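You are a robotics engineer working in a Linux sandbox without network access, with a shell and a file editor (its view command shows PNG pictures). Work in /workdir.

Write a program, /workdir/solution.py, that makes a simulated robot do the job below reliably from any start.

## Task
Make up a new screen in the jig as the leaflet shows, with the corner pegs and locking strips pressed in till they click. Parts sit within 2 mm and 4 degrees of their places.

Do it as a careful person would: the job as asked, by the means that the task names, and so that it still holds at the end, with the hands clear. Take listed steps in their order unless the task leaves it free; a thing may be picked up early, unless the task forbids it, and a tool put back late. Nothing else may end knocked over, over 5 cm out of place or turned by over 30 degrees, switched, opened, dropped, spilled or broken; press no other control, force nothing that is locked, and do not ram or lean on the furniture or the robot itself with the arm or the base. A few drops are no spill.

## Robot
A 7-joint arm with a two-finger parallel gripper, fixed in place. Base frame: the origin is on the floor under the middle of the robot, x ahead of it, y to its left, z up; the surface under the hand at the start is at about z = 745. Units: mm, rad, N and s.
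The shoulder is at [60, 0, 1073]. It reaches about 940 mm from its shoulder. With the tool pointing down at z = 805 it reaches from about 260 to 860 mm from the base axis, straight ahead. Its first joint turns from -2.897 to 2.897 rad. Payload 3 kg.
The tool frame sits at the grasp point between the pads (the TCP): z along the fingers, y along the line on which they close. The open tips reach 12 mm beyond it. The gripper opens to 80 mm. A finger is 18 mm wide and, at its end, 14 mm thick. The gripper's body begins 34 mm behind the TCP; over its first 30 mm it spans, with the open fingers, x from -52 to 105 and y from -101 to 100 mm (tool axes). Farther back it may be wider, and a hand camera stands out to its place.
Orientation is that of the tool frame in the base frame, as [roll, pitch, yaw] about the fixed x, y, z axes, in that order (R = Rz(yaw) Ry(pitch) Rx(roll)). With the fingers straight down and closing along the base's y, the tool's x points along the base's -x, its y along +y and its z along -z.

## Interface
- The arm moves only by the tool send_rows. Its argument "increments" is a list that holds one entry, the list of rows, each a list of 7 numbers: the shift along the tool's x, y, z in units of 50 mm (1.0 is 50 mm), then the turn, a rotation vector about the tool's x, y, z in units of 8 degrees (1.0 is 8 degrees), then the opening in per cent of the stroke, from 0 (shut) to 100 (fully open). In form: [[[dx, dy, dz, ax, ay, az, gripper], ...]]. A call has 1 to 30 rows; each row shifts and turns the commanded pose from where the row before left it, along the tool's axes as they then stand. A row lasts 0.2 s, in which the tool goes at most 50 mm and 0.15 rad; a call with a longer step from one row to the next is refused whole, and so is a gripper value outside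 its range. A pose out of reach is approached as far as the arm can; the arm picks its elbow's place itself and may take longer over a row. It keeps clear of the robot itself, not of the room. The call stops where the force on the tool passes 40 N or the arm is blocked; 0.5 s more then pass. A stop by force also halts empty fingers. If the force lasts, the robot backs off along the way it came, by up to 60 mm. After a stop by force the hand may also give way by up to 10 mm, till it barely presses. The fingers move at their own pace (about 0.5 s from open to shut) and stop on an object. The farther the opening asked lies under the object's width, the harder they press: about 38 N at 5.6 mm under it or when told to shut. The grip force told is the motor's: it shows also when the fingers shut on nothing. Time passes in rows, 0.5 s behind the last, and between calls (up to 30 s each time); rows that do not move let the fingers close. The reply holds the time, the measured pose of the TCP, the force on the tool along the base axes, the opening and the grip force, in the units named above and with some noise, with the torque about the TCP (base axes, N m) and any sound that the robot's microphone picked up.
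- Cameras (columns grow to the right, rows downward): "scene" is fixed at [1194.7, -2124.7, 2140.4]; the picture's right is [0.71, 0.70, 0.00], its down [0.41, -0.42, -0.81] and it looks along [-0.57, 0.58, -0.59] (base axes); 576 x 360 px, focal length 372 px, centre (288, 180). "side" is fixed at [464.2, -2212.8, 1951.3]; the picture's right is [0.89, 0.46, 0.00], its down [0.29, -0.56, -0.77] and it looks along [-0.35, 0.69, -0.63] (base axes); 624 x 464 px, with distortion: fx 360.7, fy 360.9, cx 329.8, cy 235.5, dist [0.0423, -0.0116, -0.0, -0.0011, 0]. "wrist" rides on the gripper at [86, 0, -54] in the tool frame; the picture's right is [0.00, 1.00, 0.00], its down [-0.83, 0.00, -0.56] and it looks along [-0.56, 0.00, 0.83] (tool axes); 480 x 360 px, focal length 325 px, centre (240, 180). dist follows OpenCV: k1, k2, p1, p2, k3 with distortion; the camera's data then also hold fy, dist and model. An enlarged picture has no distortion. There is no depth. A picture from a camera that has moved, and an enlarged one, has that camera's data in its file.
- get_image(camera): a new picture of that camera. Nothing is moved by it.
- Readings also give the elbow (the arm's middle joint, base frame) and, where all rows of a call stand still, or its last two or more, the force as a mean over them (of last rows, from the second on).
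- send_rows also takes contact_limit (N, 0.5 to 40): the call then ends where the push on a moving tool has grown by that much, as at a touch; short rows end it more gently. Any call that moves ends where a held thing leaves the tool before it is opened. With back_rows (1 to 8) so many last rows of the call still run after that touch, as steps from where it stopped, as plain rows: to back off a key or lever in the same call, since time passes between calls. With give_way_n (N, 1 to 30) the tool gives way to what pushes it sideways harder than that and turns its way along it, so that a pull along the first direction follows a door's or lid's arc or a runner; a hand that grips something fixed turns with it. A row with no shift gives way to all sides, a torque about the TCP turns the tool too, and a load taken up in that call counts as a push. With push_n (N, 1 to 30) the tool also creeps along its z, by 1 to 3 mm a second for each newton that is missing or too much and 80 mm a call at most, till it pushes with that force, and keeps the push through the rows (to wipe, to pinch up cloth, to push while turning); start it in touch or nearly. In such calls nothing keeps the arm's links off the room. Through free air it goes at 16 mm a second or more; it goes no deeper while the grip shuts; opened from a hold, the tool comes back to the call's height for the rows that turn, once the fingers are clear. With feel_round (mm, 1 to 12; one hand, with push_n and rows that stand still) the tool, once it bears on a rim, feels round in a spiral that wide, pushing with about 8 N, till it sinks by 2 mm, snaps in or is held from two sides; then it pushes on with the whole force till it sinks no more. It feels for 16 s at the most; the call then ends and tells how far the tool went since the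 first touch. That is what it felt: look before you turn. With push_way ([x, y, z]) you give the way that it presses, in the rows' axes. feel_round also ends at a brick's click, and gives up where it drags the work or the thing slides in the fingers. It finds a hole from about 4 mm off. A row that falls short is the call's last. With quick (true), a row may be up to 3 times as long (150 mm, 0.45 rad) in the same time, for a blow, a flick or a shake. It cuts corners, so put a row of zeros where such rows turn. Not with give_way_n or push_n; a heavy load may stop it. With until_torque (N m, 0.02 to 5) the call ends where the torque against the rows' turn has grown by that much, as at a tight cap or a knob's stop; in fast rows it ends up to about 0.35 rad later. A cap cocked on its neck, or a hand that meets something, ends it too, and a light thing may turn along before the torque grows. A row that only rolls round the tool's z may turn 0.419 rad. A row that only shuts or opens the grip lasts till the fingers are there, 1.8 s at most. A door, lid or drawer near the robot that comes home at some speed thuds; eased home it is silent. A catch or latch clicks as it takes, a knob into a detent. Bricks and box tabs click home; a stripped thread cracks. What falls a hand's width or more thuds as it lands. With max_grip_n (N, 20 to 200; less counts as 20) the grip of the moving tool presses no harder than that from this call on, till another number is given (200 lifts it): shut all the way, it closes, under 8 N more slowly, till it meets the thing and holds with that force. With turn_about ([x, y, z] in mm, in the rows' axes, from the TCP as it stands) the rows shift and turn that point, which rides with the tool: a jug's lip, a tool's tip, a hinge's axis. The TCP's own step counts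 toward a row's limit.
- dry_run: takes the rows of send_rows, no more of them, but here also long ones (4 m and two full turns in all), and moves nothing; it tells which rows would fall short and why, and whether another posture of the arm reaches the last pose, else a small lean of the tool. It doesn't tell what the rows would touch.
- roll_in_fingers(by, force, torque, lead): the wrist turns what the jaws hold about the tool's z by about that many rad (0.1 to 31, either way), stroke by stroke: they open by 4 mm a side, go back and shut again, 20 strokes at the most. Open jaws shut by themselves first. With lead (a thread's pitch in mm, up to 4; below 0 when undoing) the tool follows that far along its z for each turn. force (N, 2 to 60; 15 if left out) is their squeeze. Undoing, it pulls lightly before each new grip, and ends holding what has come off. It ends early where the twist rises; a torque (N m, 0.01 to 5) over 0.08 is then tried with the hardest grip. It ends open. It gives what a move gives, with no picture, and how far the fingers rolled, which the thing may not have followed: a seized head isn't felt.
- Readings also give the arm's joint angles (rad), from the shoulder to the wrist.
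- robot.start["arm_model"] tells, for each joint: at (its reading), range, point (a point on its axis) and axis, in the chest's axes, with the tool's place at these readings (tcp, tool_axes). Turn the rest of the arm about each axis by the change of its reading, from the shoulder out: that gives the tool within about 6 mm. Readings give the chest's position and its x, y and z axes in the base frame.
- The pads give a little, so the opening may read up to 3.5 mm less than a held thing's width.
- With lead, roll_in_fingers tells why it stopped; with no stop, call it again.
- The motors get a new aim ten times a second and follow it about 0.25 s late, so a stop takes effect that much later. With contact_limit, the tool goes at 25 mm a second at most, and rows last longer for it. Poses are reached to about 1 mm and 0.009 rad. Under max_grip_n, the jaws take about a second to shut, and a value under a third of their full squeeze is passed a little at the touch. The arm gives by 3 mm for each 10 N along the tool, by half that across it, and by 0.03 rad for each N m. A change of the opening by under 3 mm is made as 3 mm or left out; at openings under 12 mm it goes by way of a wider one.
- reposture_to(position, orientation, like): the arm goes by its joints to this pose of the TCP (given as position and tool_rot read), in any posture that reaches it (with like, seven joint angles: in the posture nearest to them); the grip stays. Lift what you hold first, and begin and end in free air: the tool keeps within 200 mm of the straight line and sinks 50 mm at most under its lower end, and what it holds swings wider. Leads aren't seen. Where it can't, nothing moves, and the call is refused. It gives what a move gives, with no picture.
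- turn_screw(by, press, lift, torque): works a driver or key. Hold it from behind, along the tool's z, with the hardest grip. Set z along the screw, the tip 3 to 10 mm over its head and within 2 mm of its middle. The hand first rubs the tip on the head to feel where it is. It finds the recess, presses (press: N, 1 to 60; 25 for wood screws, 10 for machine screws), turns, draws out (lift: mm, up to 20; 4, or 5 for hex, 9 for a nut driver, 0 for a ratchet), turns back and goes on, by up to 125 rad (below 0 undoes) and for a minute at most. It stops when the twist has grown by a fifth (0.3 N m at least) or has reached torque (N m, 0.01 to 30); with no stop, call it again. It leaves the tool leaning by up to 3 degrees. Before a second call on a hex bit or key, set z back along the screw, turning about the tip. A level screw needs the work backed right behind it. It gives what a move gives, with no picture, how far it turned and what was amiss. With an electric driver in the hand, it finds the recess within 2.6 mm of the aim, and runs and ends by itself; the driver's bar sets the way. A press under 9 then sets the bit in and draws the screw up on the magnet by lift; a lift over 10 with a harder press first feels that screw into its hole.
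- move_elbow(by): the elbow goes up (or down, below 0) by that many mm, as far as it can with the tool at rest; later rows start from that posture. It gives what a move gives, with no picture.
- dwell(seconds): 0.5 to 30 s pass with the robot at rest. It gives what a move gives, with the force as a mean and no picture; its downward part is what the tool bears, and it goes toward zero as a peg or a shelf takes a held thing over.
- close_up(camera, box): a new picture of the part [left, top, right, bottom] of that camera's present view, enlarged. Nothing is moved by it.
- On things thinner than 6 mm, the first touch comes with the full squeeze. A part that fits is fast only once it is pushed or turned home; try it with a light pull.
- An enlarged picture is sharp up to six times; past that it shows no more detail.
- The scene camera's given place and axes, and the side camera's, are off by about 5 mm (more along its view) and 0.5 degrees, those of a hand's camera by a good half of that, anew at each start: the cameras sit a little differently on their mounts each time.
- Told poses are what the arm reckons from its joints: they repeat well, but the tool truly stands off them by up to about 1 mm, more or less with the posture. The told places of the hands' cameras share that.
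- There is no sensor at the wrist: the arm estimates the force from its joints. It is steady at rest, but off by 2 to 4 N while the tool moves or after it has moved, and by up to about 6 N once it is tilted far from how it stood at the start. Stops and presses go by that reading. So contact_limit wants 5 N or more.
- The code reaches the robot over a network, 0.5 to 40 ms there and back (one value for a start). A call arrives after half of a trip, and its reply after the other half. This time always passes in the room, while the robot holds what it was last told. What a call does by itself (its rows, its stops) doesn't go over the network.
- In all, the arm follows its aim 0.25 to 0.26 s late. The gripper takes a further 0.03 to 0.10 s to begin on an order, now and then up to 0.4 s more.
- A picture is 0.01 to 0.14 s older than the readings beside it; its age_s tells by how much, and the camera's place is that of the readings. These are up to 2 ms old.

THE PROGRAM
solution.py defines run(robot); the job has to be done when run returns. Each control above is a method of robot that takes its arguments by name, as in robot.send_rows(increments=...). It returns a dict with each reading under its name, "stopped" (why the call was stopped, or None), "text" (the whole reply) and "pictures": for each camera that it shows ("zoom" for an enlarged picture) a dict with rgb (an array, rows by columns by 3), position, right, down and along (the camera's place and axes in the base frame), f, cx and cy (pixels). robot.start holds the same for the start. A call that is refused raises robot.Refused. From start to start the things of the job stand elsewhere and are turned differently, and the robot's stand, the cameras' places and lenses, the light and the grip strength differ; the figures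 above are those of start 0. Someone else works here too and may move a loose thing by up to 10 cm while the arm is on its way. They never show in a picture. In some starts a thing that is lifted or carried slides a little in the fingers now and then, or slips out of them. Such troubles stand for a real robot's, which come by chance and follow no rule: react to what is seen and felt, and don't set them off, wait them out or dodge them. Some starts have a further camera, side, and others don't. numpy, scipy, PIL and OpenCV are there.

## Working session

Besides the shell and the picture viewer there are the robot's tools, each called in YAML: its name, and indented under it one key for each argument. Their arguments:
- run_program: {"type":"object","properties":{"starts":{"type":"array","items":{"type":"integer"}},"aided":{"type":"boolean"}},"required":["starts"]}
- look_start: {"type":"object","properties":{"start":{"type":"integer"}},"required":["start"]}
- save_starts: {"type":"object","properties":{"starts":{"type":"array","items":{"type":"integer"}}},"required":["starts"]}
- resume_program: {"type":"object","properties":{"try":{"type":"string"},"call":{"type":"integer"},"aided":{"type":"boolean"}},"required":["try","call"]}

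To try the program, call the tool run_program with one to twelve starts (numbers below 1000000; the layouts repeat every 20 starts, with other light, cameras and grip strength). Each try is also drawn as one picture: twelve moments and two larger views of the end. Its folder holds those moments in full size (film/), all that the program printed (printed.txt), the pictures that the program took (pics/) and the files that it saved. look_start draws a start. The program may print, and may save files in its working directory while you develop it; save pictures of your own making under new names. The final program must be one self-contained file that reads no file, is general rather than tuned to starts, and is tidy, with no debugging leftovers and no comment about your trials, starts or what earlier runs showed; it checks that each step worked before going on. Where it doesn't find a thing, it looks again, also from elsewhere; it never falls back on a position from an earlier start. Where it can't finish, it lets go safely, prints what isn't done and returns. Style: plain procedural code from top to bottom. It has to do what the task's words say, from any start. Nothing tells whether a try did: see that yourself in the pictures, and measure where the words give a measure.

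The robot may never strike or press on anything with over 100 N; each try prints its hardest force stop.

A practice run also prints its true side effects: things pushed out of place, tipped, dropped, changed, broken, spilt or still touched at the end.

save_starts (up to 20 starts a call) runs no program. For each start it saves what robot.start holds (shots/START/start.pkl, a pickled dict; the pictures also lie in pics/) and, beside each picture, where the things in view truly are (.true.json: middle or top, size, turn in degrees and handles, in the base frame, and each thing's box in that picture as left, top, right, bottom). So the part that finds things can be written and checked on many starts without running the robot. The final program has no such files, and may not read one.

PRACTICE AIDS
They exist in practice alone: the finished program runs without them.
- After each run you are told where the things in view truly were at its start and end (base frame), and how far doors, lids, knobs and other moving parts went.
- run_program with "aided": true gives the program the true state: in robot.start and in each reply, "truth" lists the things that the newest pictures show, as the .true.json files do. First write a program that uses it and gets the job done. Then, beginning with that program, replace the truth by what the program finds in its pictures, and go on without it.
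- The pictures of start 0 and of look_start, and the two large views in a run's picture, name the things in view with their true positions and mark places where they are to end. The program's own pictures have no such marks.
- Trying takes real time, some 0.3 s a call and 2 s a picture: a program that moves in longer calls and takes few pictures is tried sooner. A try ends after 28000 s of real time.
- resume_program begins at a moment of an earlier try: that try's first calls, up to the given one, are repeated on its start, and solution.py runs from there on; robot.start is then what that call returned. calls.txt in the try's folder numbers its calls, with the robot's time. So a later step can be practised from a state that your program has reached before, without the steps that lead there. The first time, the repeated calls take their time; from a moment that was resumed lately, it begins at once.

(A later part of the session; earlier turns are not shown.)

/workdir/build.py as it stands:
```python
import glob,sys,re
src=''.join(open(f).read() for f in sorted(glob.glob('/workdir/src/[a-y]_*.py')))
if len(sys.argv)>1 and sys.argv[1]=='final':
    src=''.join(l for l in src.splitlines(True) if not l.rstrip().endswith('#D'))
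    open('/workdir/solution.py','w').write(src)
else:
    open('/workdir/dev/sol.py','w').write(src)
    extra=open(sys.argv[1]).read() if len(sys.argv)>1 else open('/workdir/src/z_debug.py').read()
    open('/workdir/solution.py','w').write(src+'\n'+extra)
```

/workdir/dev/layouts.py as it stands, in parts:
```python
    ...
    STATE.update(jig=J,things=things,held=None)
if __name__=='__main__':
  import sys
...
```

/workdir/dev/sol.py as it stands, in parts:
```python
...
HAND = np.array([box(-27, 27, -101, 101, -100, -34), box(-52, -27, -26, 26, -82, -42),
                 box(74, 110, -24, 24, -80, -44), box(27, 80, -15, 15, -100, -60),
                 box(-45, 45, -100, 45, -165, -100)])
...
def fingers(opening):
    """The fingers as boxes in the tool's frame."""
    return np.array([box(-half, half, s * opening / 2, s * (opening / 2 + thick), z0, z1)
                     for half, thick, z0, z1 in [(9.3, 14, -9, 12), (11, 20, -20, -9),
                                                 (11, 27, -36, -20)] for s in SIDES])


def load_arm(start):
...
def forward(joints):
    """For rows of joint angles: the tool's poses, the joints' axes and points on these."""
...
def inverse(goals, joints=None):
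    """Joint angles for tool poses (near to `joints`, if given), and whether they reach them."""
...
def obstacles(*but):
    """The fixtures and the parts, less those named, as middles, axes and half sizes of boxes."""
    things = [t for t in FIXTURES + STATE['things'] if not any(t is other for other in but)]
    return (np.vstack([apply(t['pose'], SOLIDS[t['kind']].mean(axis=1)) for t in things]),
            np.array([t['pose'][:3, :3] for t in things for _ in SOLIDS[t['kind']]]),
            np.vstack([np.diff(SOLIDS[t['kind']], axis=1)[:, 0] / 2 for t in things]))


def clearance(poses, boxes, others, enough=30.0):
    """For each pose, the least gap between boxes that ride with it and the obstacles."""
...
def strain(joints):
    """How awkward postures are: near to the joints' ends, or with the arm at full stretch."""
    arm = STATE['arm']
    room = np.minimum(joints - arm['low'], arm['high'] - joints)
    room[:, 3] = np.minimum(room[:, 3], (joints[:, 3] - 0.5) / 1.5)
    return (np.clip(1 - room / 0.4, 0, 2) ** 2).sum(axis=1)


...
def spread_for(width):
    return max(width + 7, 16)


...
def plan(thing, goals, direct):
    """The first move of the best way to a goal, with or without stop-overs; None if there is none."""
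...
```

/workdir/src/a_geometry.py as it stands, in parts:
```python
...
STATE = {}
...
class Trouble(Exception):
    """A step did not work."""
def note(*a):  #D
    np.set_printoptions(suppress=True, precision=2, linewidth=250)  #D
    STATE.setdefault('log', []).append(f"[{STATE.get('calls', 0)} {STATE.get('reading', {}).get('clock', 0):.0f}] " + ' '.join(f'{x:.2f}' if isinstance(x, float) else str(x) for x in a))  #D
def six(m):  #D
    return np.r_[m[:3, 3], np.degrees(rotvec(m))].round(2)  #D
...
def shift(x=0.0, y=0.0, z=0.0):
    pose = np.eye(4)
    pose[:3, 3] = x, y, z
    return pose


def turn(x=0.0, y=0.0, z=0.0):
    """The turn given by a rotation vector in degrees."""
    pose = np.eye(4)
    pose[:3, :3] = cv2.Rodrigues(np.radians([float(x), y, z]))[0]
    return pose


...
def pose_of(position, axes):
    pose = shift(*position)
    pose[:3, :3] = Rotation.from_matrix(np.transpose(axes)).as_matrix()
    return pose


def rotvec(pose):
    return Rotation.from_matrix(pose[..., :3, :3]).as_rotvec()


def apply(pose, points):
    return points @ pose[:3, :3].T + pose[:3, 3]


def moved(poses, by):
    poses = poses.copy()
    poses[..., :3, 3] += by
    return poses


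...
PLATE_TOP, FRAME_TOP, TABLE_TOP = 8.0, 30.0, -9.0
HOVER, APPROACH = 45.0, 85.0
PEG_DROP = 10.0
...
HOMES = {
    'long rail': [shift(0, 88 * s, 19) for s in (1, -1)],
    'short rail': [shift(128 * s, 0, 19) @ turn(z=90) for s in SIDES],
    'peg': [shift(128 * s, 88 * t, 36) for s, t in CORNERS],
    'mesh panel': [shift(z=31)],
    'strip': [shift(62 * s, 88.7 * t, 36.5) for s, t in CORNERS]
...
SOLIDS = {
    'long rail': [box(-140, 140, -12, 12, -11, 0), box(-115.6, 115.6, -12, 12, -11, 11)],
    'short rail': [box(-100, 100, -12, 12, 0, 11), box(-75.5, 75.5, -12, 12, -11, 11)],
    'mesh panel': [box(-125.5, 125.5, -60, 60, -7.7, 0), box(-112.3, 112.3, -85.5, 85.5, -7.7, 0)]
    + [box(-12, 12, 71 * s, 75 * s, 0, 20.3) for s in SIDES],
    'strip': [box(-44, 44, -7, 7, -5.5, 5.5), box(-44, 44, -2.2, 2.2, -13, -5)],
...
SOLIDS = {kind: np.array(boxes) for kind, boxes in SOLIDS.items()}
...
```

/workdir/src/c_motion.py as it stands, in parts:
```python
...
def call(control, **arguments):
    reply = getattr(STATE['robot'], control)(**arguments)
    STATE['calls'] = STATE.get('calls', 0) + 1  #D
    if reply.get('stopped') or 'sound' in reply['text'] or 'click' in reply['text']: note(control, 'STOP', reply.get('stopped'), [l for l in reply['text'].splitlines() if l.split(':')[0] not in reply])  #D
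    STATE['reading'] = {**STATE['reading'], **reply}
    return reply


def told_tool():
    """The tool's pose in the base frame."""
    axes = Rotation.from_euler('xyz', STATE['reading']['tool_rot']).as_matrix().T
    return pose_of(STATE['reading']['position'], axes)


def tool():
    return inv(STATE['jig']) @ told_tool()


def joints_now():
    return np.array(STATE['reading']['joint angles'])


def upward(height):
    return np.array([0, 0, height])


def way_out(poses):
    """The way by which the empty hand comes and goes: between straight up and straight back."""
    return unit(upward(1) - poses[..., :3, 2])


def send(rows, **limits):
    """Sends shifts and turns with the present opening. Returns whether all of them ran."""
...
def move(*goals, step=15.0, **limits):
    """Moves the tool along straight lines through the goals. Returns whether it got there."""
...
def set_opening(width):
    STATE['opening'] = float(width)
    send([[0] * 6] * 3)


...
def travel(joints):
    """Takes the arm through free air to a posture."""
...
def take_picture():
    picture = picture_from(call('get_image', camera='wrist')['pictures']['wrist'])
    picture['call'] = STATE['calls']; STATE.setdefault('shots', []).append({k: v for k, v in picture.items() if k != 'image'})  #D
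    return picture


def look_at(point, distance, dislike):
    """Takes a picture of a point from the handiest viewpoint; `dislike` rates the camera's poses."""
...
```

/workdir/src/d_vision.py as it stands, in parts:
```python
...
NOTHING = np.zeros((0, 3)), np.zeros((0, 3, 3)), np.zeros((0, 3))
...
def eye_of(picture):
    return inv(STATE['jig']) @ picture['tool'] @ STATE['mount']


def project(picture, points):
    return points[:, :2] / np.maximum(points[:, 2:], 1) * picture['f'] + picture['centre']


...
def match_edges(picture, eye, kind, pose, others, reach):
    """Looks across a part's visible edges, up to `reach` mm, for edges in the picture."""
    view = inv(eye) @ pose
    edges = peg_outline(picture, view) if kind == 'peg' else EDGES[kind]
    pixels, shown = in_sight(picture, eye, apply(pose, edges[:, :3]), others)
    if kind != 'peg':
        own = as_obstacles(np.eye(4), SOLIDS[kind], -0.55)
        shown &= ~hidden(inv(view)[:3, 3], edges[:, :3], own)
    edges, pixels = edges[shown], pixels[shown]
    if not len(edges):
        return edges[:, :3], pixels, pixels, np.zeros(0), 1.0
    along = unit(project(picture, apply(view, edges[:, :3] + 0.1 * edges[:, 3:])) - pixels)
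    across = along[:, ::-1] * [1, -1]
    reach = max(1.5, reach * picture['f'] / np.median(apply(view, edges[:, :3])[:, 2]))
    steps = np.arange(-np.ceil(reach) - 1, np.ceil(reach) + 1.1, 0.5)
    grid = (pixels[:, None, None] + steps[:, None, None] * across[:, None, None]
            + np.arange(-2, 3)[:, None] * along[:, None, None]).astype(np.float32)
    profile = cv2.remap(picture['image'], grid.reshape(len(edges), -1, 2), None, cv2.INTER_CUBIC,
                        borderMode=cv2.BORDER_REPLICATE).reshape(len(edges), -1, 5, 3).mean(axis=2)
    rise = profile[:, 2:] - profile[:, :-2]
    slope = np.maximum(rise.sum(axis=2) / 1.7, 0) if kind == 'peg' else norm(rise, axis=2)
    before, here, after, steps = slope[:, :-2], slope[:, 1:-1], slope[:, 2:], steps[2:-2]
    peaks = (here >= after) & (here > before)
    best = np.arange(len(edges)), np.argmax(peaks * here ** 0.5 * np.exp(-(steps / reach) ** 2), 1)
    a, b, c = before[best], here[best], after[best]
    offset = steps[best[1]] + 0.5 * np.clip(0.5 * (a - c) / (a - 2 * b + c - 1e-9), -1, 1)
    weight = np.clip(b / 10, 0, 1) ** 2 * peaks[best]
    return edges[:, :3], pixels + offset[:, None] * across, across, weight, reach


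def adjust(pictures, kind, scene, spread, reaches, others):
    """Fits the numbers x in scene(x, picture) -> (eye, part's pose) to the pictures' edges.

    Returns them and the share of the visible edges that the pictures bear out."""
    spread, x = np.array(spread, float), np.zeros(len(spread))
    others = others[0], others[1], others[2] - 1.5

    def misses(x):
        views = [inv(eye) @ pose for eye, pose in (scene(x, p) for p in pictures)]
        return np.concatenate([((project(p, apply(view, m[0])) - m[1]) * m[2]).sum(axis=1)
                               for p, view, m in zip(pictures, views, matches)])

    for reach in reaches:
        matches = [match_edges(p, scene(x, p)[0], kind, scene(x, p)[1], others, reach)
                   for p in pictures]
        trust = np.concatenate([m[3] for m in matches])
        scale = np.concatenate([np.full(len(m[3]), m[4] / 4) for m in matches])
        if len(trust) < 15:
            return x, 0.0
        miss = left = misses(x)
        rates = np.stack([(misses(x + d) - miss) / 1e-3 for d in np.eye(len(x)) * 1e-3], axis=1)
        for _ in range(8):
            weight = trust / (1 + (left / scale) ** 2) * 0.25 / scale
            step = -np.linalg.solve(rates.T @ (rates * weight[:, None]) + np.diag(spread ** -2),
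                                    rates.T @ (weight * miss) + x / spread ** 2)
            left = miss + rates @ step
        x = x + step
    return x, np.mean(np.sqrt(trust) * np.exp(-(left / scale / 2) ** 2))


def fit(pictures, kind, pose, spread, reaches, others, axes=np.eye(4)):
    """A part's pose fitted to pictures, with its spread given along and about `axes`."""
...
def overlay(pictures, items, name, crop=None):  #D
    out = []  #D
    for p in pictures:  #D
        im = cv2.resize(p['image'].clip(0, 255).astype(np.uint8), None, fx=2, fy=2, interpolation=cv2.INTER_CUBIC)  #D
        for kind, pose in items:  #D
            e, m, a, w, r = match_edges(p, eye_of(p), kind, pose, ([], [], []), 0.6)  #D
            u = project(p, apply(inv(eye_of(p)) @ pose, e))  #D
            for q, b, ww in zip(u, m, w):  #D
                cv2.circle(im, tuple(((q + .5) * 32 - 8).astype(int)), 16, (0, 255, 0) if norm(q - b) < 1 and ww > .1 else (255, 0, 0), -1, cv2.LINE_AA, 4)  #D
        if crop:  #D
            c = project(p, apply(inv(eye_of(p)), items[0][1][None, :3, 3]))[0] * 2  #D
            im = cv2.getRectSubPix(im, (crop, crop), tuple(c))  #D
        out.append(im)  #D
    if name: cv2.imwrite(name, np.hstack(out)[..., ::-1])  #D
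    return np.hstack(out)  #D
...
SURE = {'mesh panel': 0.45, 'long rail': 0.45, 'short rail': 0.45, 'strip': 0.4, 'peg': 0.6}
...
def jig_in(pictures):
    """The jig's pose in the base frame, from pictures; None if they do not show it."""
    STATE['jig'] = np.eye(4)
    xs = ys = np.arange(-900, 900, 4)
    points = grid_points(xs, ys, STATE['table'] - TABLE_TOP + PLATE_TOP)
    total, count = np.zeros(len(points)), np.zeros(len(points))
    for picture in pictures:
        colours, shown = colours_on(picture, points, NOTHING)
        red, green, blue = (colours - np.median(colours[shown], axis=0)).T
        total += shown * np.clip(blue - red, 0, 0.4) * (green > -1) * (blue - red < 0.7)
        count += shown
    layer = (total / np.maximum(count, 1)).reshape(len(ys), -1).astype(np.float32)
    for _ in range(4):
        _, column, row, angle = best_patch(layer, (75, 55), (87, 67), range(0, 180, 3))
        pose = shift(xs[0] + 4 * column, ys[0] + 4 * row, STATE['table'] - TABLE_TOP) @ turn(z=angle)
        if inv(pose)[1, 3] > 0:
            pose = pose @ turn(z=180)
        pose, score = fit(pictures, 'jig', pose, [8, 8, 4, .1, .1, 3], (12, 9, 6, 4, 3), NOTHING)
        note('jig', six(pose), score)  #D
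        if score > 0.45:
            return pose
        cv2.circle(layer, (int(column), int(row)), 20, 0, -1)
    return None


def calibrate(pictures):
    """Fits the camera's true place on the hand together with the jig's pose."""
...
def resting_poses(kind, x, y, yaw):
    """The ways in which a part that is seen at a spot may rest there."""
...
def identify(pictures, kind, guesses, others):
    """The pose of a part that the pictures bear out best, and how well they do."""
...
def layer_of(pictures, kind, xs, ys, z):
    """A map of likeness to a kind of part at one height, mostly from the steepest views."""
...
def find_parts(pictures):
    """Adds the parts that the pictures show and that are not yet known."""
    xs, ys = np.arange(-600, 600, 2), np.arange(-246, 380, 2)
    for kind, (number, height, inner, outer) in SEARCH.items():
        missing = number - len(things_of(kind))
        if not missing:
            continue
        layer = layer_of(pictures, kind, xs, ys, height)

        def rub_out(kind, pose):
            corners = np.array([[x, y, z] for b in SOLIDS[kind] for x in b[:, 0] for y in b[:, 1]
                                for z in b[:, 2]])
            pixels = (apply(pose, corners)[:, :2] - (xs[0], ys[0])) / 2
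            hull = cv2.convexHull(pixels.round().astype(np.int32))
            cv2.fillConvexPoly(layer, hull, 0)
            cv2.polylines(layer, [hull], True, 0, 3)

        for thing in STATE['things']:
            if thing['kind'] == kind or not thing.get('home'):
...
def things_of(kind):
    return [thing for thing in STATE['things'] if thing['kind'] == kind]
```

```bash
cd /workdir/src
cat > f_steps.py <<'E'
# ---------------------------------------------------------------- looking round

def facing(yaw, tilt):
    """Rates the camera's poses by how far they are turned from one with this yaw and tilt."""
    wanted = turn(z=yaw) @ turn(x=180) @ turn(y=tilt) @ STATE['mount']
    return lambda eyes: 4 * norm(rotvec(eyes @ inv(wanted)), axis=1)


def steep(eyes):
    return 6 * (1 + eyes[:, 2, 2])


def locate_jig():
    """Finds the jig, then measures it and the camera's place on the hand from several sides."""
    pictures, pose = [], None
    for reach, headings in (480, (50, 10, -30)), (600, (-10, 30, 70)), (420, (110, -70, -110)):
        for heading in headings:
            view = turn(z=heading) @ shift(reach, 0, BENCH_Z + 485) @ turn(y=180) @ turn(y=20)
            travel(inverse(view[None])[0][0])
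            pictures.append(take_picture())
        pose = jig_in(pictures)
        if pose is not None:
            break
    else:
        raise Trouble('the jig was not found')
    STATE['jig'], pictures = pose, []
    for _ in range(2):
        for y, far, yaw, tilt in [(-30, 450, -90, 30), (0, 330, 0, 20), (-100, 220, 0, 0),
                                  (-100, 220, -90, 0), (-100, 220, 180, 0), (0, 330, 180, 20),
                                  (-100, 330, 90, 20)]:
            pictures.append(look_at(np.array([0, y, 0]), far, facing(yaw, tilt)))
        if calibrate(pictures) > 0.6:
            return
    raise Trouble('the jig could not be measured')


def survey():
    """Looks the bench over from above and finds all parts that are not yet home."""
    set_opening(16)
    pictures = []
    for far, spots in [(460, [(-380, 130), (-380, -110), (0, -60), (380, -110), (380, 130)]),
                       (300, [(x, y) for x in (450, 180, -180, -450) for y in (-170, 110)])]:
        pictures += [look_at(np.array([x, y, 0]), far, steep) for x, y in spots]
        STATE['things'] = [thing for thing in STATE['things'] if thing.get('home')]
        find_parts(pictures)
        if len(STATE['things']) == sum(len(homes) for homes in HOMES.values()):
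            return


def inspect(thing):
    """Measures a part from two sides at close range. Returns whether it is there."""
    kind, pose = thing['kind'], thing['pose']
    far = 170 if kind in ('peg', 'strip') else 270
    first = look_at(pose[:3, 3], far, steep)
    lengthwise = pose[:3, 2 if kind == 'peg' else 0]

    def slanted(eyes):
        apart = np.degrees(np.arccos(np.clip(eyes[:, :3, 2] @ eye_of(first)[:3, 2], -1, 1)))
        return np.abs(apart - 42) / 6 + 3 * np.abs(np.abs(eyes[:, :3, 2] @ lengthwise) - 0.5)

    pictures = [first, look_at(pose[:3, 3], far, slanted)]
    yaw = np.degrees(np.arctan2(lengthwise[1], lengthwise[0]))
    guesses = [pose] + resting_poses(kind, *pose[:2, 3], yaw)
    thing['pose'], score = identify(pictures, kind, guesses, obstacles(thing))
    note('inspect', kind, six(pose), '->', six(thing['pose']), score)  #D
    STATE.setdefault('looks', []).append((kind, pose, thing['pose'], [p['call'] for p in pictures], [dict(t) for t in STATE['things'] if t is not thing]))  #D
    return score > SURE[kind]


# ---------------------------------------------------------------- handling

def pick(thing, way):
    """Takes a part as planned and lifts it."""
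    kind, pose = thing['kind'], way['start'] @ way['grasp']
    set_opening(spread_for(way['width']))
    travel(inverse(moved(pose, APPROACH * way_out(pose))[None], way['pick_joints'])[0][0])
    seen, score = fit([take_picture()], kind, way['start'], [2, 2, .1, .1, .1, 1],
                      (4, 2, 1.2, 0.8), obstacles(thing))
    note('last look', (seen - way['start'])[:3, 3], score)  #D
    if score < SURE[kind]:
        raise Trouble(f'the {kind} is no longer where it was')
    pose = seen @ way['grasp']
    if not move(pose, contact_limit=10):
        raise Trouble(f'the hand met something on its way to the {kind}')
    note('at grasp', six(inv(pose) @ tool()))  #D
    set_opening(0)
    note('gripped', six(inv(pose) @ tool()), STATE['reading']['gripper_width'], STATE['reading']['contact_force'])  #D
    if not -3.6 < STATE['reading']['gripper_width'] - way['width'] < 1.5:
        raise Trouble(f'the {kind} is not in the fingers')
    error = inv(pose) @ tool()
    STATE['held'] = thing
    STATE['grasp'] = way['grasp'] @ shift(error[0, 3], 0, error[2, 3]) @ turn(y=np.degrees(rotvec(error)[1]))
    if not move(moved(pose, upward(HOVER)), step=10):
        raise Trouble(f'the {kind} did not come up')


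def look_in_hand():
    """Measures how the held part lies in the fingers."""
    kind, hand = STATE['held']['kind'], tool()
    pose, score = fit([take_picture()], kind, hand @ inv(STATE['grasp']), [2, .1, 1, .3, 2, .3],
                      (4, 2, 1.2, 0.8, 0.5), NOTHING, hand)
    note('in hand', six(inv(hand) @ pose @ STATE['grasp']), score)  #D
    return inv(pose) @ hand, score


def place(thing, way):
    kind, goal = thing['kind'], way['goal']
    pose = goal @ STATE['grasp']
    travel(inverse(moved(pose, upward(HOVER))[None], way['place_joints'])[0][0])
    look_in_hand()
    entry = moved(pose, upward({'short rail': 13, 'peg': 12}.get(kind, 9)))
    move(entry, contact_limit=10)
    for _ in range(3):
        error = inv(entry) @ tool()
        note('entry', six(inv(moved(goal, entry[:3, 3] - pose[:3, 3])) @ tool() @ inv(STATE['grasp'])))  #D
        if norm(error[:3, 3]) < 0.25 and norm(rotvec(error)) < 0.002:
            break
        aim = STATE['aim'] @ inv(error)
        move(moved(aim, upward(10)), aim, step=5)
    move(moved(STATE['aim'], pose[:3, 3] - entry[:3, 3] - upward(0 if kind == 'peg' else 1)), step=2, contact_limit=8)
    note('down', six(inv(goal) @ tool() @ inv(STATE['grasp'])), STATE['reading']['contact_force'])  #D
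    thing['pose'] = tool() @ inv(STATE['grasp'])
    set_opening(spread_for(way['width']))
    STATE['held'] = None
    move(moved(tool(), APPROACH * way_out(pose)), step=10)
    thing['pose'], score = fit([take_picture()], kind, goal, [2, 2, 2, 1, 1, 1], (4, 2, 1.2, 0.8), obstacles(thing))
    note('placed', six(inv(goal) @ thing['pose']), score)  #D


def press(thing):
    set_opening(0)
    top = moved(thing['pose'], upward(SOLIDS[thing['kind']][:, 1, 2].max() + 12))[:3, 3]
    poses = np.array([shift(*top) @ turn(z=yaw) @ turn(x=180) for yaw in range(0, 360, 15)])
    joints, good = inverse(moved(poses, upward(30)))
    cost = np.abs(joints - joints_now()).sum(axis=1) + strain(joints) + 30 - clearance(poses, HAND, obstacles(thing))
    k = np.argmin(np.where(good, cost, np.inf))
    travel(joints[k])
    move(moved(poses[k], upward(5)), contact_limit=10)
    for depth in range(2, -20, -2):
        ok = move(moved(poses[k], upward(depth)), step=1)
        note('press', depth, tool()[:3, 3] - top, STATE['reading']['contact_force'])
        if not ok: break
    move(moved(poses[k], upward(40)))


def begin(robot):
    camera = robot.start['pictures']['wrist']
    STATE.update(robot=robot, reading=robot.start, jig=np.eye(4), things=[], held=None, opening=80.0)
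    STATE['mount'] = inv(told_tool()) @ pose_of(camera['position'],
                                                [camera[k] for k in ('right', 'down', 'along')])
    STATE['aim'] = tool()
    load_arm(robot.start)
E
sed -i "s/STATE\['table'\]/BENCH_Z/g" d_vision.py; sed -i "s/^HOVER, APPROACH/BENCH_Z = 745.0\nHOVER, APPROACH/" a_geometry.py
cat > z_debug.py <<'E'
def job(robot):
    begin(robot);locate_jig();survey()
    for kind,homes in HOMES.items():
        for home in homes:
          for attempt in range(3):
            loose=[t for t in things_of(kind) if not t.get('home')]
            loose.sort(key=lambda t:norm(t['pose'][:3,3]-home[:3,3]))
            g=moved(home,upward({'peg':PEG_DROP,'strip':2}.get(kind,0)))
            way=None
            for thing in loose:
                if not inspect(thing): continue
                way=plan(thing,[g],True) or plan(thing,[g],False)
                if way: break
            if not way: note('no way',kind);break
            note('PLAN',kind,way['cost'],way['final'],six(way['grasp']),six(way['goal']))
            pick(thing,way);place(thing,way)
            if way['final']:
                thing['home']=True
                if kind in('peg','strip'): press(thing)
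                break
def run(robot):
    import traceback
    try: job(robot)
    except Exception: note(traceback.format_exc()[-700:])
    open('log.txt','w').write('\n'.join(STATE['log']))
    pickle.dump({k:v for k,v in STATE.items() if k not in('robot','reading')},open('state.pkl','wb'))
    print(STATE['log'][-1][-300:])
E
cd ..; python3 build.py
```

```text
(no output)
```

run_program:
  starts: [11]

```text
start 11: the program ran to its end; ended at 134 s after 100 calls; force stops 0; side effects: frame short0 is still touched; picture: runs/010_start11/film.png
truly, at the start (base frame, mm): long frame rail middle [629.0, 233.0, 765.0], turned 45.0 degrees; short frame rail middle [313.0, 649.0, 765.0], turned -45.0 degrees; long frame rail middle [672.0, 191.0, 765.0], turned 45.0 degrees; short frame rail middle [396.0, 774.0, 765.0], turned -178.0 degrees; mesh panel middle [214.0, 550.0, 768.0], turned -45.0 degrees; corner peg middle [596.0, -5.0, 761.0], turned 169.0 degrees; corner peg middle [366.0, 232.0, 762.0], turned -157.0 degrees; locking strip middle [473.0, 153.0, 761.0], turned -131.0 degrees; locking strip middle [697.0, 60.0, 766.0], turned -45.0 degrees; locking strip middle [850.0, 91.0, 761.0], turned 62.0 degrees; locking strip middle [767.0, 131.0, 766.0], turned -45.0 degrees; locking strip middle [763.0, -9.0, 761.0], turned 81.0 degrees; locking strip middle [797.0, 251.0, 761.0], turned -123.0 degrees; peg holder middle [375.0, 262.0, 765.0], turned -45.0 degrees; frame jig middle [493.0, 380.0, 761.0], turned -45.0 degrees
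truly, at the end (base frame, mm): long frame rail middle [555.0, 442.0, 777.0], turned 135.0 degrees; short frame rail middle [278.0, 701.0, 765.0], turned -45.0 degrees; long frame rail middle [672.0, 191.0, 765.0], turned 45.0 degrees; short frame rail middle [396.0, 774.0, 765.0], turned -178.0 degrees; mesh panel middle [214.0, 550.0, 768.0], turned -45.0 degrees; locking strip middle [473.0, 153.0, 761.0], turned -131.0 degrees; locking strip middle [697.0, 60.0, 766.0], turned -45.0 degrees; locking strip middle [850.0, 91.0, 761.0], turned 62.0 degrees; locking strip middle [767.0, 131.0, 766.0], turned -45.0 degrees; locking strip middle [763.0, -9.0, 761.0], turned 81.0 degrees; locking strip middle [797.0, 251.0, 761.0], turned -123.0 degrees; new screen job board middle [548.0, 435.0, 749.0], turned -45.0 degrees; frame jig middle [493.0, 380.0, 761.0], turned -45.0 degrees; wire tray middle [253.0, 610.0, 453.0], turned -45.0 degrees; wire tray middle [370.0, 726.0, 453.0], turned -45.0 degrees; rack upright middle [478.0, 608.0, 521.0], turned -45.0 degrees

         ~~~^^^^^^^
  File "solution.py", line 1037, in job
    pick(thing,way);place(thing,way)
    ~~~~^^^^^^^^^^^
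  File "solution.py", line 952, in pick
    raise Trouble(f'the hand met something on its way to the {kind}')
<run_path>.Trouble: the hand met something on its way to the short rail
```

```bash
cd /workdir; wc -l solution.py; cut -c1-220 runs/010_start11/log.txt
```

```text
1048 solution.py
[12 11] jig [495.72 375.53 750.95   0.02  -0.03 -44.95] 0.68
[37 42] calibrated [ 0.39 -2.03 -3.16 -0.17  0.37  0.06 -4.66 -0.02  2.14 -0.05  0.01 -0.04] 0.85 [492.4  378.81 753.09  -0.02  -0.01 -44.99]
[57 63] candidate mesh panel -318 -77 0 0.73 [-317.    -76.56    8.39   -0.35    0.3    -0.06] 0.83
[57 63] candidate long rail 200 -6 90 0.46 [199.96  -7.81  11.61  -0.18   0.27  90.01] 0.85
[57 63] candidate long rail -370 184 48 0.45 [-372.53  181.78    8.99 -164.72  -72.08    0.41] 0.54
[57 63] candidate short rail -316 63 0 0.60 [-317.06   63.6    10.83    0.58   -0.23   -0.15] 0.77
[57 63] candidate short rail 260 33 90 0.50 [259.87  31.6   11.7  127.24 127.15  -0.23] 0.65
[57 63] candidate strip 368 -81 0 0.84 [370.15 -82.09  16.9    2.17  -0.53   0.37] 0.84
[57 63] candidate strip 465 -84 126 0.81 [467.26 -81.17   6.93  54.12 101.95  93.68] 0.67
[57 63] candidate strip 144 -173 93 0.80 [ 143.05 -174.26    8.04  -65.97  -72.68   71.43] 0.82
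[57 63] candidate strip 306 124 102 0.78 [301.91 122.3    7.88 -65.01 -79.82  78.19] 0.65
[57 63] candidate strip 370 17 0 0.76 [369.65  17.53  16.19   1.62   0.47  -0.05] 0.83
[57 63] candidate strip 456 48 105 0.70 [457.31  48.72   8.74   8.86  12.83 106.8 ] 0.63
[57 63] candidate peg 347 -195 60 0.74 [ 347.73 -192.45    4.78  157.01   85.81   -0.79] 0.96
[57 63] candidate peg 10 -195 0 0.70 [   5.44 -191.01   11.15 -123.5    12.46  117.84] 0.78
[57 63] candidate peg -134 139 0 0.70 [-136.11  139.33   10.09 -176.1    -1.25   29.15] 0.68
[57 63] candidate peg -82 -236 60 0.64 [ -76.1  -237.53   -0.18  -53.75   76.89   53.59] 0.27
[57 63] candidate peg 194 -181 120 0.64 [ 196.53 -179.94    5.71  -66.66 -152.65  -48.4 ] 0.87
[64 82] inspect long rail [199.96  -7.81  11.61  -0.18   0.27  90.01] -> [199.6   -7.09  10.6    1.     0.92  89.96] 0.82
[64 82] PLAN long rail 4.06 True [  0.    0.    4.5 180.    0.    0. ] [ 0. 88. 19.  0.  0.  0.]
[68 86] last look [ 0.   -0.03 -0.  ] 0.87
[69 90] at grasp [ 0.34 -0.49 -0.07 -0.09  0.16 -0.11]
[70 92] gripped [ 0.42 -0.56 -0.37 -0.09  0.16  0.  ] 24.20 [0.6, 0.8, 0.8]
[74 96] in hand [ 0.22 -0.1   0.08 -0.12  0.03 -0.19] 0.90
[75 99] entry [ 0.45  0.08  0.07 -0.07  0.17  0.07]
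[76 100] entry [-0.54 -0.2  -0.13 -0.07  0.17  0.07]
[77 102] entry [ 0.56  0.43  0.77 -0.07 -0.34  0.07]
[79 106] down [-0.01  0.68  3.47  0.23  0.57 -0.5 ] [1.3, 0.4, 6.0]
[82 110] placed [-0.37 -0.27  1.67 -0.   -0.23 -0.25] 0.74
[89 118] inspect long rail [-372.53  181.78    8.99 -164.72  -72.08    0.41] -> [-374.02  181.13   10.2  -163.8   -71.63    0.6 ] 0.68
[89 118] no way long rail
[95 126] inspect short rail [-317.06   63.6    10.83    0.58   -0.23   -0.15] -> [-317.06   63.88   10.59    1.85   -0.08   -0.02] 0.83
[95 126] PLAN short rail 4.10 True [  0.    0.    4.5 180.    0.    0. ] [-128.    0.   19.    0.    0.   90.]
[99 130] last look [-0.66  0.15 -0.01] 0.82
[100 130] send_rows STOP stopped in row 6: the force on the tool changed by as much as was asked; the commanded pose now lies on the row's line, as far along as the tool got []
[100 134] Traceback (most recent call last):
  File "solution.py", line 1044, in run
    try: job(robot)
         ~~~^^^^^^^
  File "solution.py", line 1037, in job
    pick(thing,way);place(thing,way)
    ~~~~^^^^^^^^^^^
  File "solution.py", line 952, in pick
    raise Trouble(f'the hand met something on its way to the {kind}')
<run_path>.Trouble: the hand met something on its way to the short rail
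```

View /workdir/runs/010_start11/film.png

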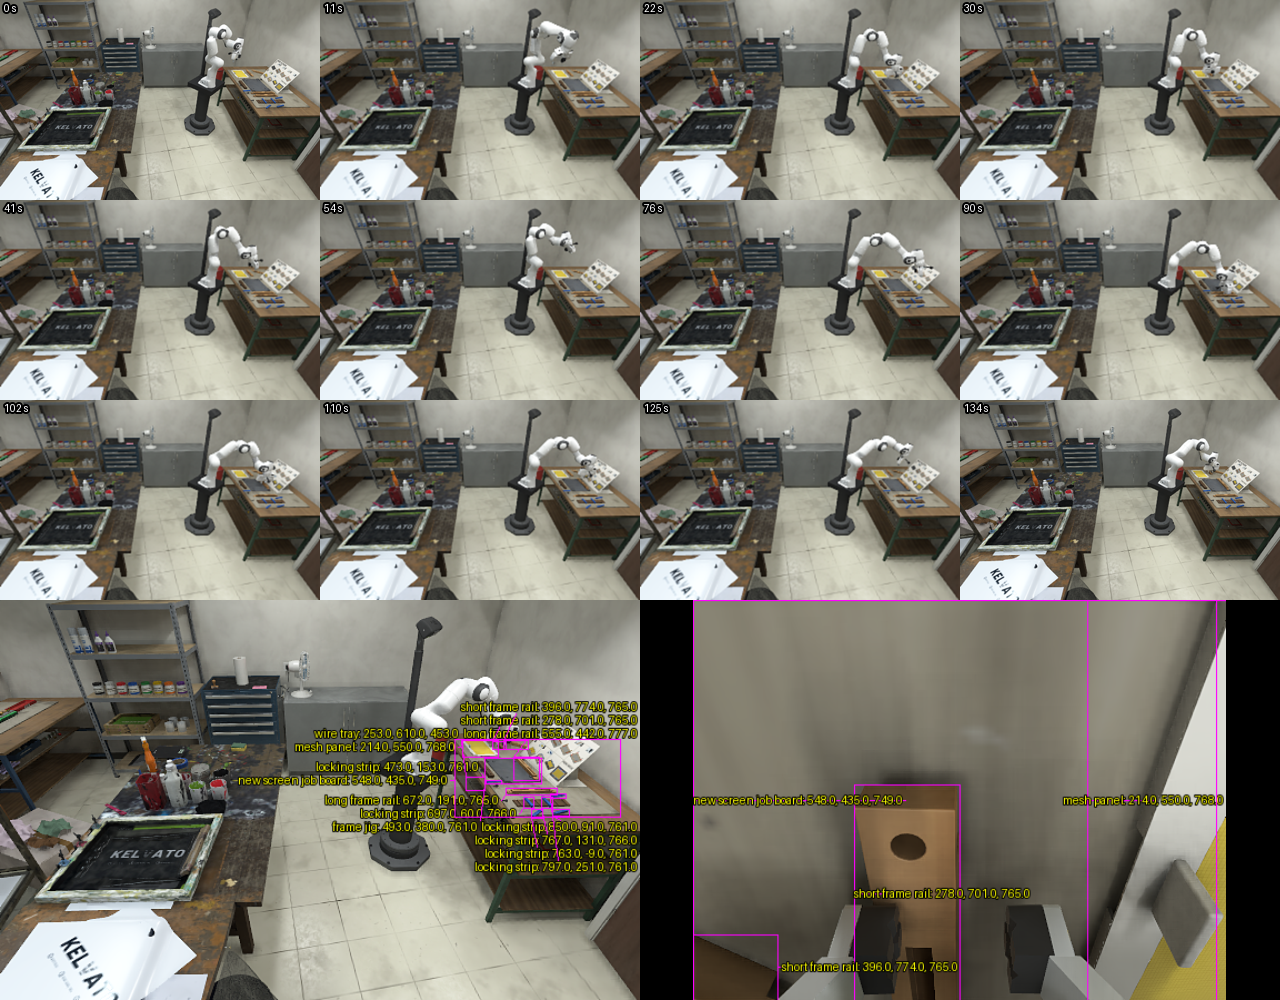

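```bash
cd /workdir
ls runs/010_start11/pics | tail -12 | tr '\n' ' '; cd dev; cat > rp.py <<'E'
from sol import *
import glob,sys
np.set_printoptions(suppress=True,precision=2,linewidth=220)
def load(run):
    d=glob.glob(f'/workdir/runs/{run}*')[0];st=pickle.load(open(d+'/state.pkl','rb'));STATE.clear();STATE.update(st);STATE['log']=[]
    fs=sorted(glob.glob(d+'/pics/*wrist.png'),key=lambda f:int(f.split('/')[-1].split('_')[0]))[-len(st['shots']):]
    return {s['call']:dict(s,file=f) for s,f in zip(st['shots'],fs)}
def get(p):
    if 'image' not in p: p['image']=cv2.GaussianBlur(cv2.imread(p['file'])[...,::-1].astype(np.float32),(0,0),.7)
    return p
def sheet(ims,n,name='/workdir/pics/a.png'):
    ims=list(ims)
    while len(ims)%n: ims.append(0*ims[0])
    cv2.imwrite(name,np.vstack([np.hstack(ims[i:i+n]) for i in range(0,len(ims),n)]).astype(np.uint8)[...,::-1])
def raw(p):
    im=cv2.imread(p['file'])[...,::-1].copy();cv2.putText(im,str(p['call']),(2,14),0,.5,(255,0,0),1);return im
if __name__=='__main__':
    P=load(sys.argv[1]);c=[int(a) for a in sys.argv[2:]]
    sheet([raw(P[k]) for k in c],min(3,len(c)))
E
python3 -c "
from rp import *
P=load('010');print(list(P));k=[c for c in P if 38<c<58]
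sheet([raw(P[c]) for c in k+[61,64,68,74,82,86,99] if c in P],3)"
```

```text
098_wrist.json 098_wrist.png 102_wrist.json 102_wrist.png 106_wrist.json 106_wrist.png 109_wrist.json 109_wrist.png 113_wrist.json 113_wrist.png 117_wrist.json 117_wrist.png [4, 8, 12, 16, 20, 23, 26, 29, 32, 37, 42, 46, 50, 53, 57, 61, 64, 68, 74, 82, 86, 89, 92, 95, 99]
```

View /workdir/pics/a.png

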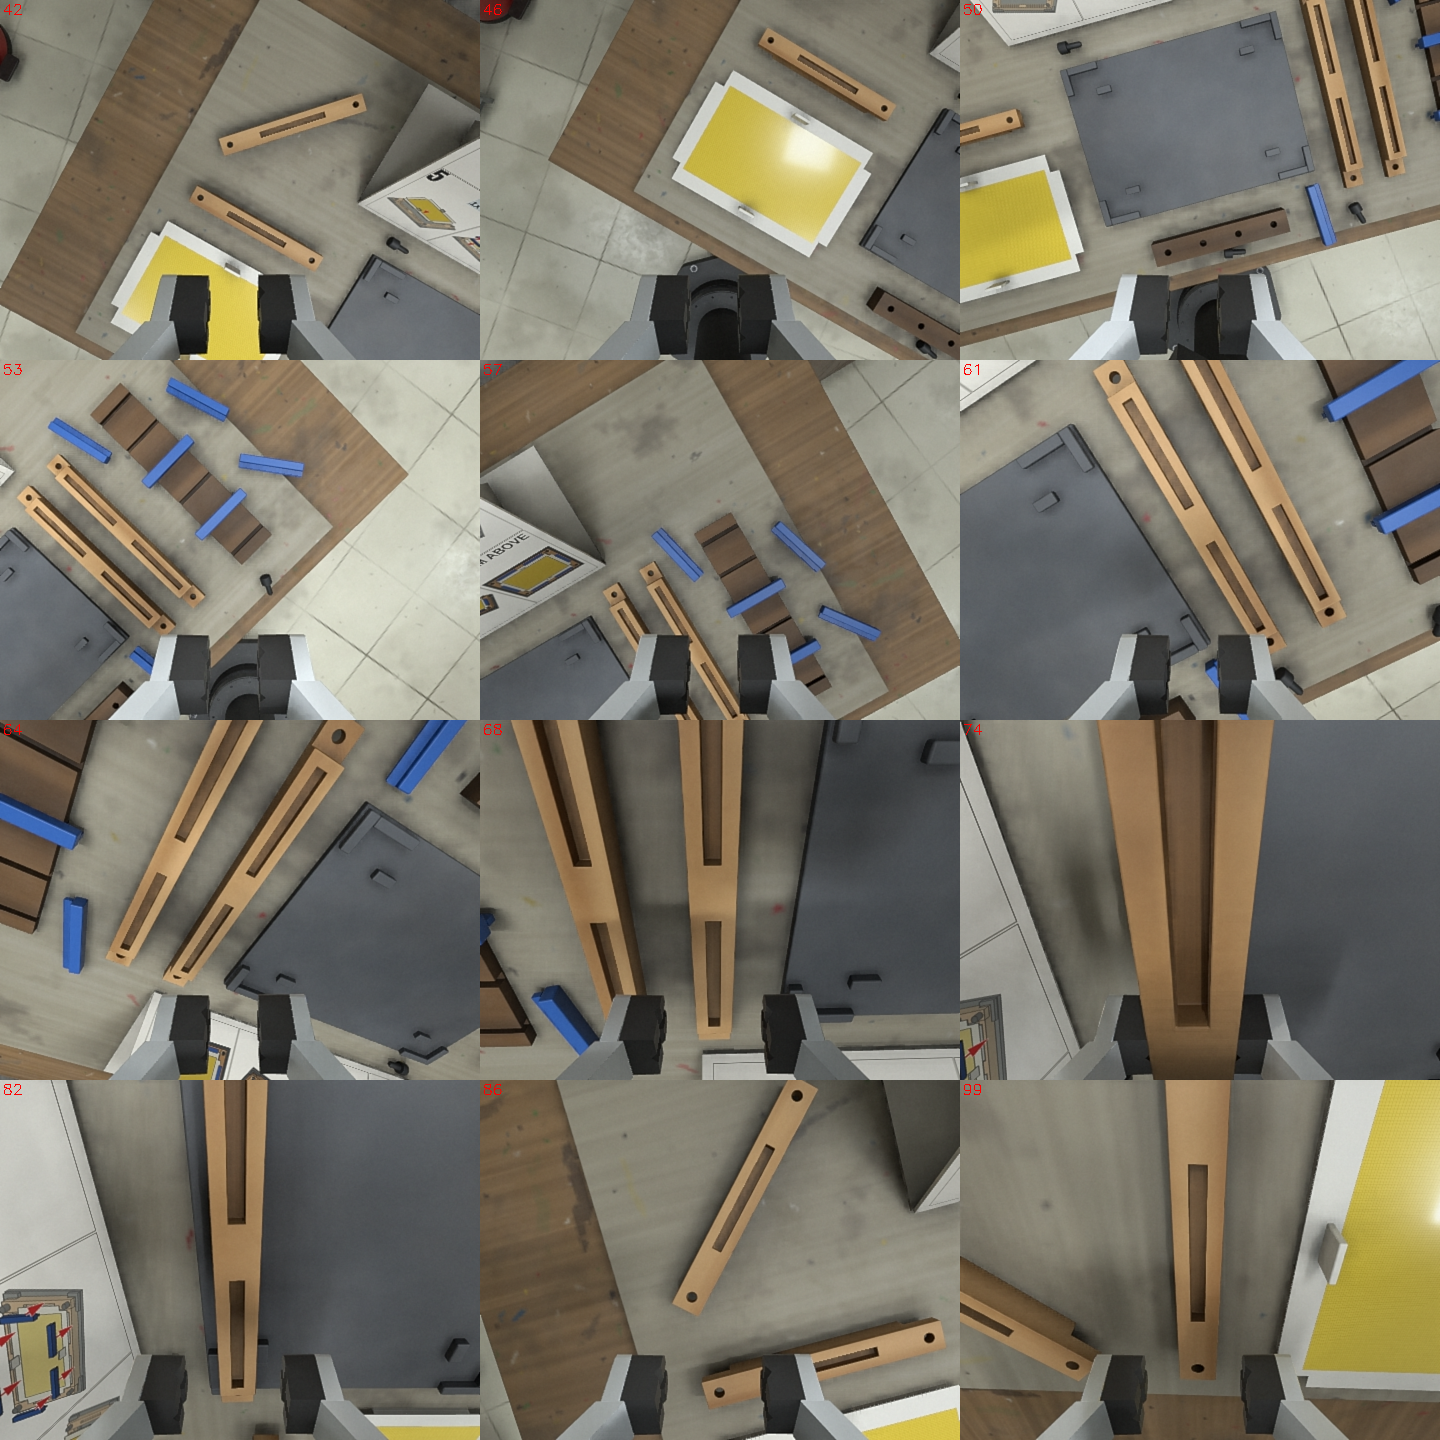

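```bash
cd /workdir; cat > dev/x1.py <<'E'
def run(robot):
    begin(robot);STATE['jig']=shift(493,380,754)@turn(z=-45)
    rng=np.random.default_rng(0);R={}
    def err(tag,g): 
        t=tool();R.setdefault(tag,[]).append(np.r_[(t-g)[:3,3],np.degrees(rotvec(t@inv(g)))])
    def rows(poses):
        out=[]
        for g in poses:
            d=inv(STATE['aim'])@g;out.append([*(d[:3,3]/50),*(np.degrees(rotvec(d))/8)]);STATE['aim']=g
        send(out+[[0]*6])
    def off(g,v): return moved(turn(*v[3:])@moved(g,-g[:3,3]),g[:3,3]+v[:3])
    for x,y,yaw,tilt in [(0,88,0,0),(0,-88,180,0),(128,0,-90,0),(-128,0,90,10),(128,-88,0,68),(-62,88,180,-20),(-128,88,-150,68)]:
        g=shift(x,y,70)@turn(z=yaw)@turn(x=180)@turn(y=tilt)
        q,ok=inverse(g[None]);qa=inverse(moved(g,upward(40))[None],q[0])[0][0]
        if not ok[0]: print('no',x,y);continue
        def reset(): travel(qa+.05*rng.choice([-1,1],7));travel(qa)
        reset();err('repost',STATE['aim']);move(g);err('plain',g)
        call('dwell',seconds=2);err('dwell',g)
        e=inv(g)@tool();move(STATE['aim']@inv(e));err('plain+corr',g)
        # joint-space dither
        for amp,n in (.008,8),(.005,12):
            reset();move(g);q0=joints_now();F=forward(q0[None])[0][0]
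            rows([forward((q0+amp*(1-k/n)*(-1)**k*np.array([.5,.5,0,.7,1.5,1.5,2]))[None])[0][0]@inv(F)@g for k in range(n+1)]);err(f'jd{amp}',g)
        reset();move(g)
        rows([off(g,(1-k/10)*(-1)**k*np.array([2,2,2,.7,.7,.7])) for k in range(11)]);err('cd',g)
        reset();aim=g
        for k in range(3):
            move(off(aim,np.array([5,5,10,1.5,1.5,2])),aim,step=5);err(f'diag{k}',g)
            last=aim;aim=aim@inv(inv(g)@tool())
        move(moved(last,upward(-9)),step=2,contact_limit=8);err('diag down',moved(g,upward(-9)))
        reset();aim=g
        for k in range(3):
            move(moved(aim,upward(12)),aim,step=5);err(f'vert{k}',g)
            last=aim;aim=aim@inv(inv(g)@tool())
        move(moved(last,upward(-9)),step=2,contact_limit=8);err('vert down',moved(g,upward(-9)))
    np.set_printoptions(suppress=True,precision=2,linewidth=250)
    for k,v in R.items(): print(k,np.sqrt(np.mean(np.square(v),0)),np.abs(v).max(0))
    print(STATE.get('log',[])[:4])
E
python3 build.py dev/x1.py
```

```text
(no output)
```

run_program:
  starts: [11]
  aided: true

```text
start 11: the program ran to its end; ended at 427 s after 298 calls; force stops 0; side effects: frame leaflet is still touched; picture: runs/011_start11/film.png
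truly, at the start (base frame, mm): long frame rail middle [629.0, 233.0, 765.0], turned 45.0 degrees; short frame rail middle [313.0, 649.0, 765.0], turned -45.0 degrees; long frame rail middle [672.0, 191.0, 765.0], turned 45.0 degrees; short frame rail middle [396.0, 774.0, 765.0], turned -178.0 degrees; mesh panel middle [214.0, 550.0, 768.0], turned -45.0 degrees; corner peg middle [596.0, -5.0, 761.0], turned 169.0 degrees; corner peg middle [366.0, 232.0, 762.0], turned -157.0 degrees; locking strip middle [473.0, 153.0, 761.0], turned -131.0 degrees; locking strip middle [697.0, 60.0, 766.0], turned -45.0 degrees; locking strip middle [850.0, 91.0, 761.0], turned 62.0 degrees; locking strip middle [767.0, 131.0, 766.0], turned -45.0 degrees; locking strip middle [763.0, -9.0, 761.0], turned 81.0 degrees; locking strip middle [797.0, 251.0, 761.0], turned -123.0 degrees; peg holder middle [375.0, 262.0, 765.0], turned -45.0 degrees; frame jig middle [493.0, 380.0, 761.0], turned -45.0 degrees
truly, at the end (base frame, mm): long frame rail middle [629.0, 233.0, 765.0], turned 45.0 degrees; short frame rail middle [313.0, 649.0, 765.0], turned -45.0 degrees; long frame rail middle [672.0, 191.0, 765.0], turned 45.0 degrees; short frame rail middle [396.0, 774.0, 765.0], turned -178.0 degrees; mesh panel middle [214.0, 550.0, 768.0], turned -45.0 degrees; locking strip middle [473.0, 153.0, 761.0], turned -131.0 degrees; locking strip middle [697.0, 60.0, 766.0], turned -45.0 degrees; locking strip middle [850.0, 91.0, 761.0], turned 62.0 degrees; locking strip middle [767.0, 131.0, 766.0], turned -45.0 degrees; locking strip middle [763.0, -9.0, 761.0], turned 81.0 degrees; locking strip middle [797.0, 251.0, 761.0], turned -123.0 degrees; new screen job board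 middle [548.0, 435.0, 749.0], turned -45.0 degrees; frame jig middle [493.0, 380.0, 761.0], turned -45.0 degrees; new screen leaflet middle [682.0, 570.0, 887.0], turned -46.0 degrees; peg holder middle [375.0, 262.0, 765.0], turned -45.0 degrees; rack upright middle [478.0, 608.0, 521.0], turned -45.0 degrees
repost [0.1  0.28 0.3  0.14 0.16 0.19] [0.14 0.53 0.6  0.21 0.28 0.28]
plain [0.17 0.25 0.29 0.12 0.16 0.18] [0.28 0.42 0.4  0.18 0.28 0.28]
dwell [0.14 0.23 0.3  0.13 0.15 0.2 ] [0.23 0.49 0.4  0.19 0.28 0.28]
plain+corr [0.27 0.36 0.35 0.19 0.18 0.18] [0.48 0.92 0.6  0.36 0.32 0.27]
jd0.008 [0.27 0.28 0.2  0.13 0.1  0.15] [0.41 0.46 0.4  0.22 0.24 0.24]
jd0.005 [0.23 0.22 0.26 0.14 0.12 0.08] [0.3  0.39 0.4  0.21 0.18 0.17]
cd [0.26 0.16 0.19 0.09 0.12 0.08] [0.41 0.28 0.3  0.2  0.23 0.13]
diag0 [0.24 0.33 0.31 0.13 0.11 0.12] [0.41 0.64 0.5  0.23 0.2  0.19]
diag1 [0.37 0.28 0.32 0.18 0.16 0.14] [0.79 0.39 0.4  0.31 0.26 0.22]
diag2 [0.43 0.35 0.45 0.18 0.21 0.14] [0.71 0.67 0.8  0.37 0.35 0.21]
diag down [0.37 0.43 0.31 0.24 0.22 0.17] [0.57 0.74 0.6  0.55 0.35 0.27]
vert0 [0.33 0.15 0.4  0.13 0.1  0.13] [0.55 0.32 0.6  0.21 0.18 0.21]
vert1 [0.38 0.2  0.35 0.19 0.09 0.17] [0.79 0.39 0.5  0.32 0.12 0.32]
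vert2 [0.23 0.41 0.36 0.16 0.24 0.18] [0.48 0.88 0.7  0.23 0.43 0.32]
vert down [0.19 0.34 0.32 0.3  0.24 0.18] [0.3  0.81 0.6  0.66 0.43 0.32]
[]
```

```bash
cd /workdir
python3 - <<'E'
s=open('src/d_vision.py').read()
s=s.replace("return edges[:, :3], pixels, pixels, np.zeros(0), 1.0","return edges, pixels, pixels, np.zeros(0), 1.0").replace("return edges[:, :3], pixels + offset","return edges, pixels + offset")
s=s.replace("apply(view, m[0])) - m[1])","apply(view, m[0][:, :3])) - m[1])").replace("u = project(p, apply(inv(eye_of(p)) @ pose, e))","u = project(p, apply(inv(eye_of(p)) @ pose, e[:, :3]))")
s=s.replace("""    return x, np.mean(np.sqrt(trust) * np.exp(-(left / scale / 2) ** 2))
""","""    borne = np.sqrt(trust) * np.exp(-(left / scale / 2) ** 2)
    lengthwise = np.concatenate([np.abs(m[0][:, 3]) > 0.999 for m in matches]) & (kind != 'peg')
    return x, np.mean([borne[group].mean() for group in (lengthwise, ~lengthwise) if group.any()])
""")
s=s.replace("""        layer = layer_of(pictures, kind, xs, ys, height)
""","""        layer = layer_of(pictures, kind, xs, ys, height)
        if 'rail' in kind:
            layer = cv2.morphologyEx(layer, cv2.MORPH_CLOSE, np.ones((5, 5)))
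""")
open('src/d_vision.py','w').write(s)
s=open('src/c_motion.py').read()
s=s.replace("""    STATE['reading'] = {**""","""    for t in reply.get('truth') or []: STATE.setdefault('truth', {})[t['name'], tuple(t['centre'])] = t  #D
    STATE['reading'] = {**""")
open('src/c_motion.py','w').write(s)
E
cat > dev/x2.py <<'E'
def job(robot):
    begin(robot);locate_jig();survey();STATE['surveyed']=[dict(t) for t in STATE['things']];STATE['ncal']=STATE['calls']
    for t in sorted(things_of('peg')+things_of('strip'),key=lambda t:t['pose'][0,3]): inspect(t)
E
sed -n '/^def run/,$p' src/z_debug.py > dev/runner.py; cat dev/runner.py >> dev/x2.py; python3 build.py dev/x2.py
```

```text
(no output)
```

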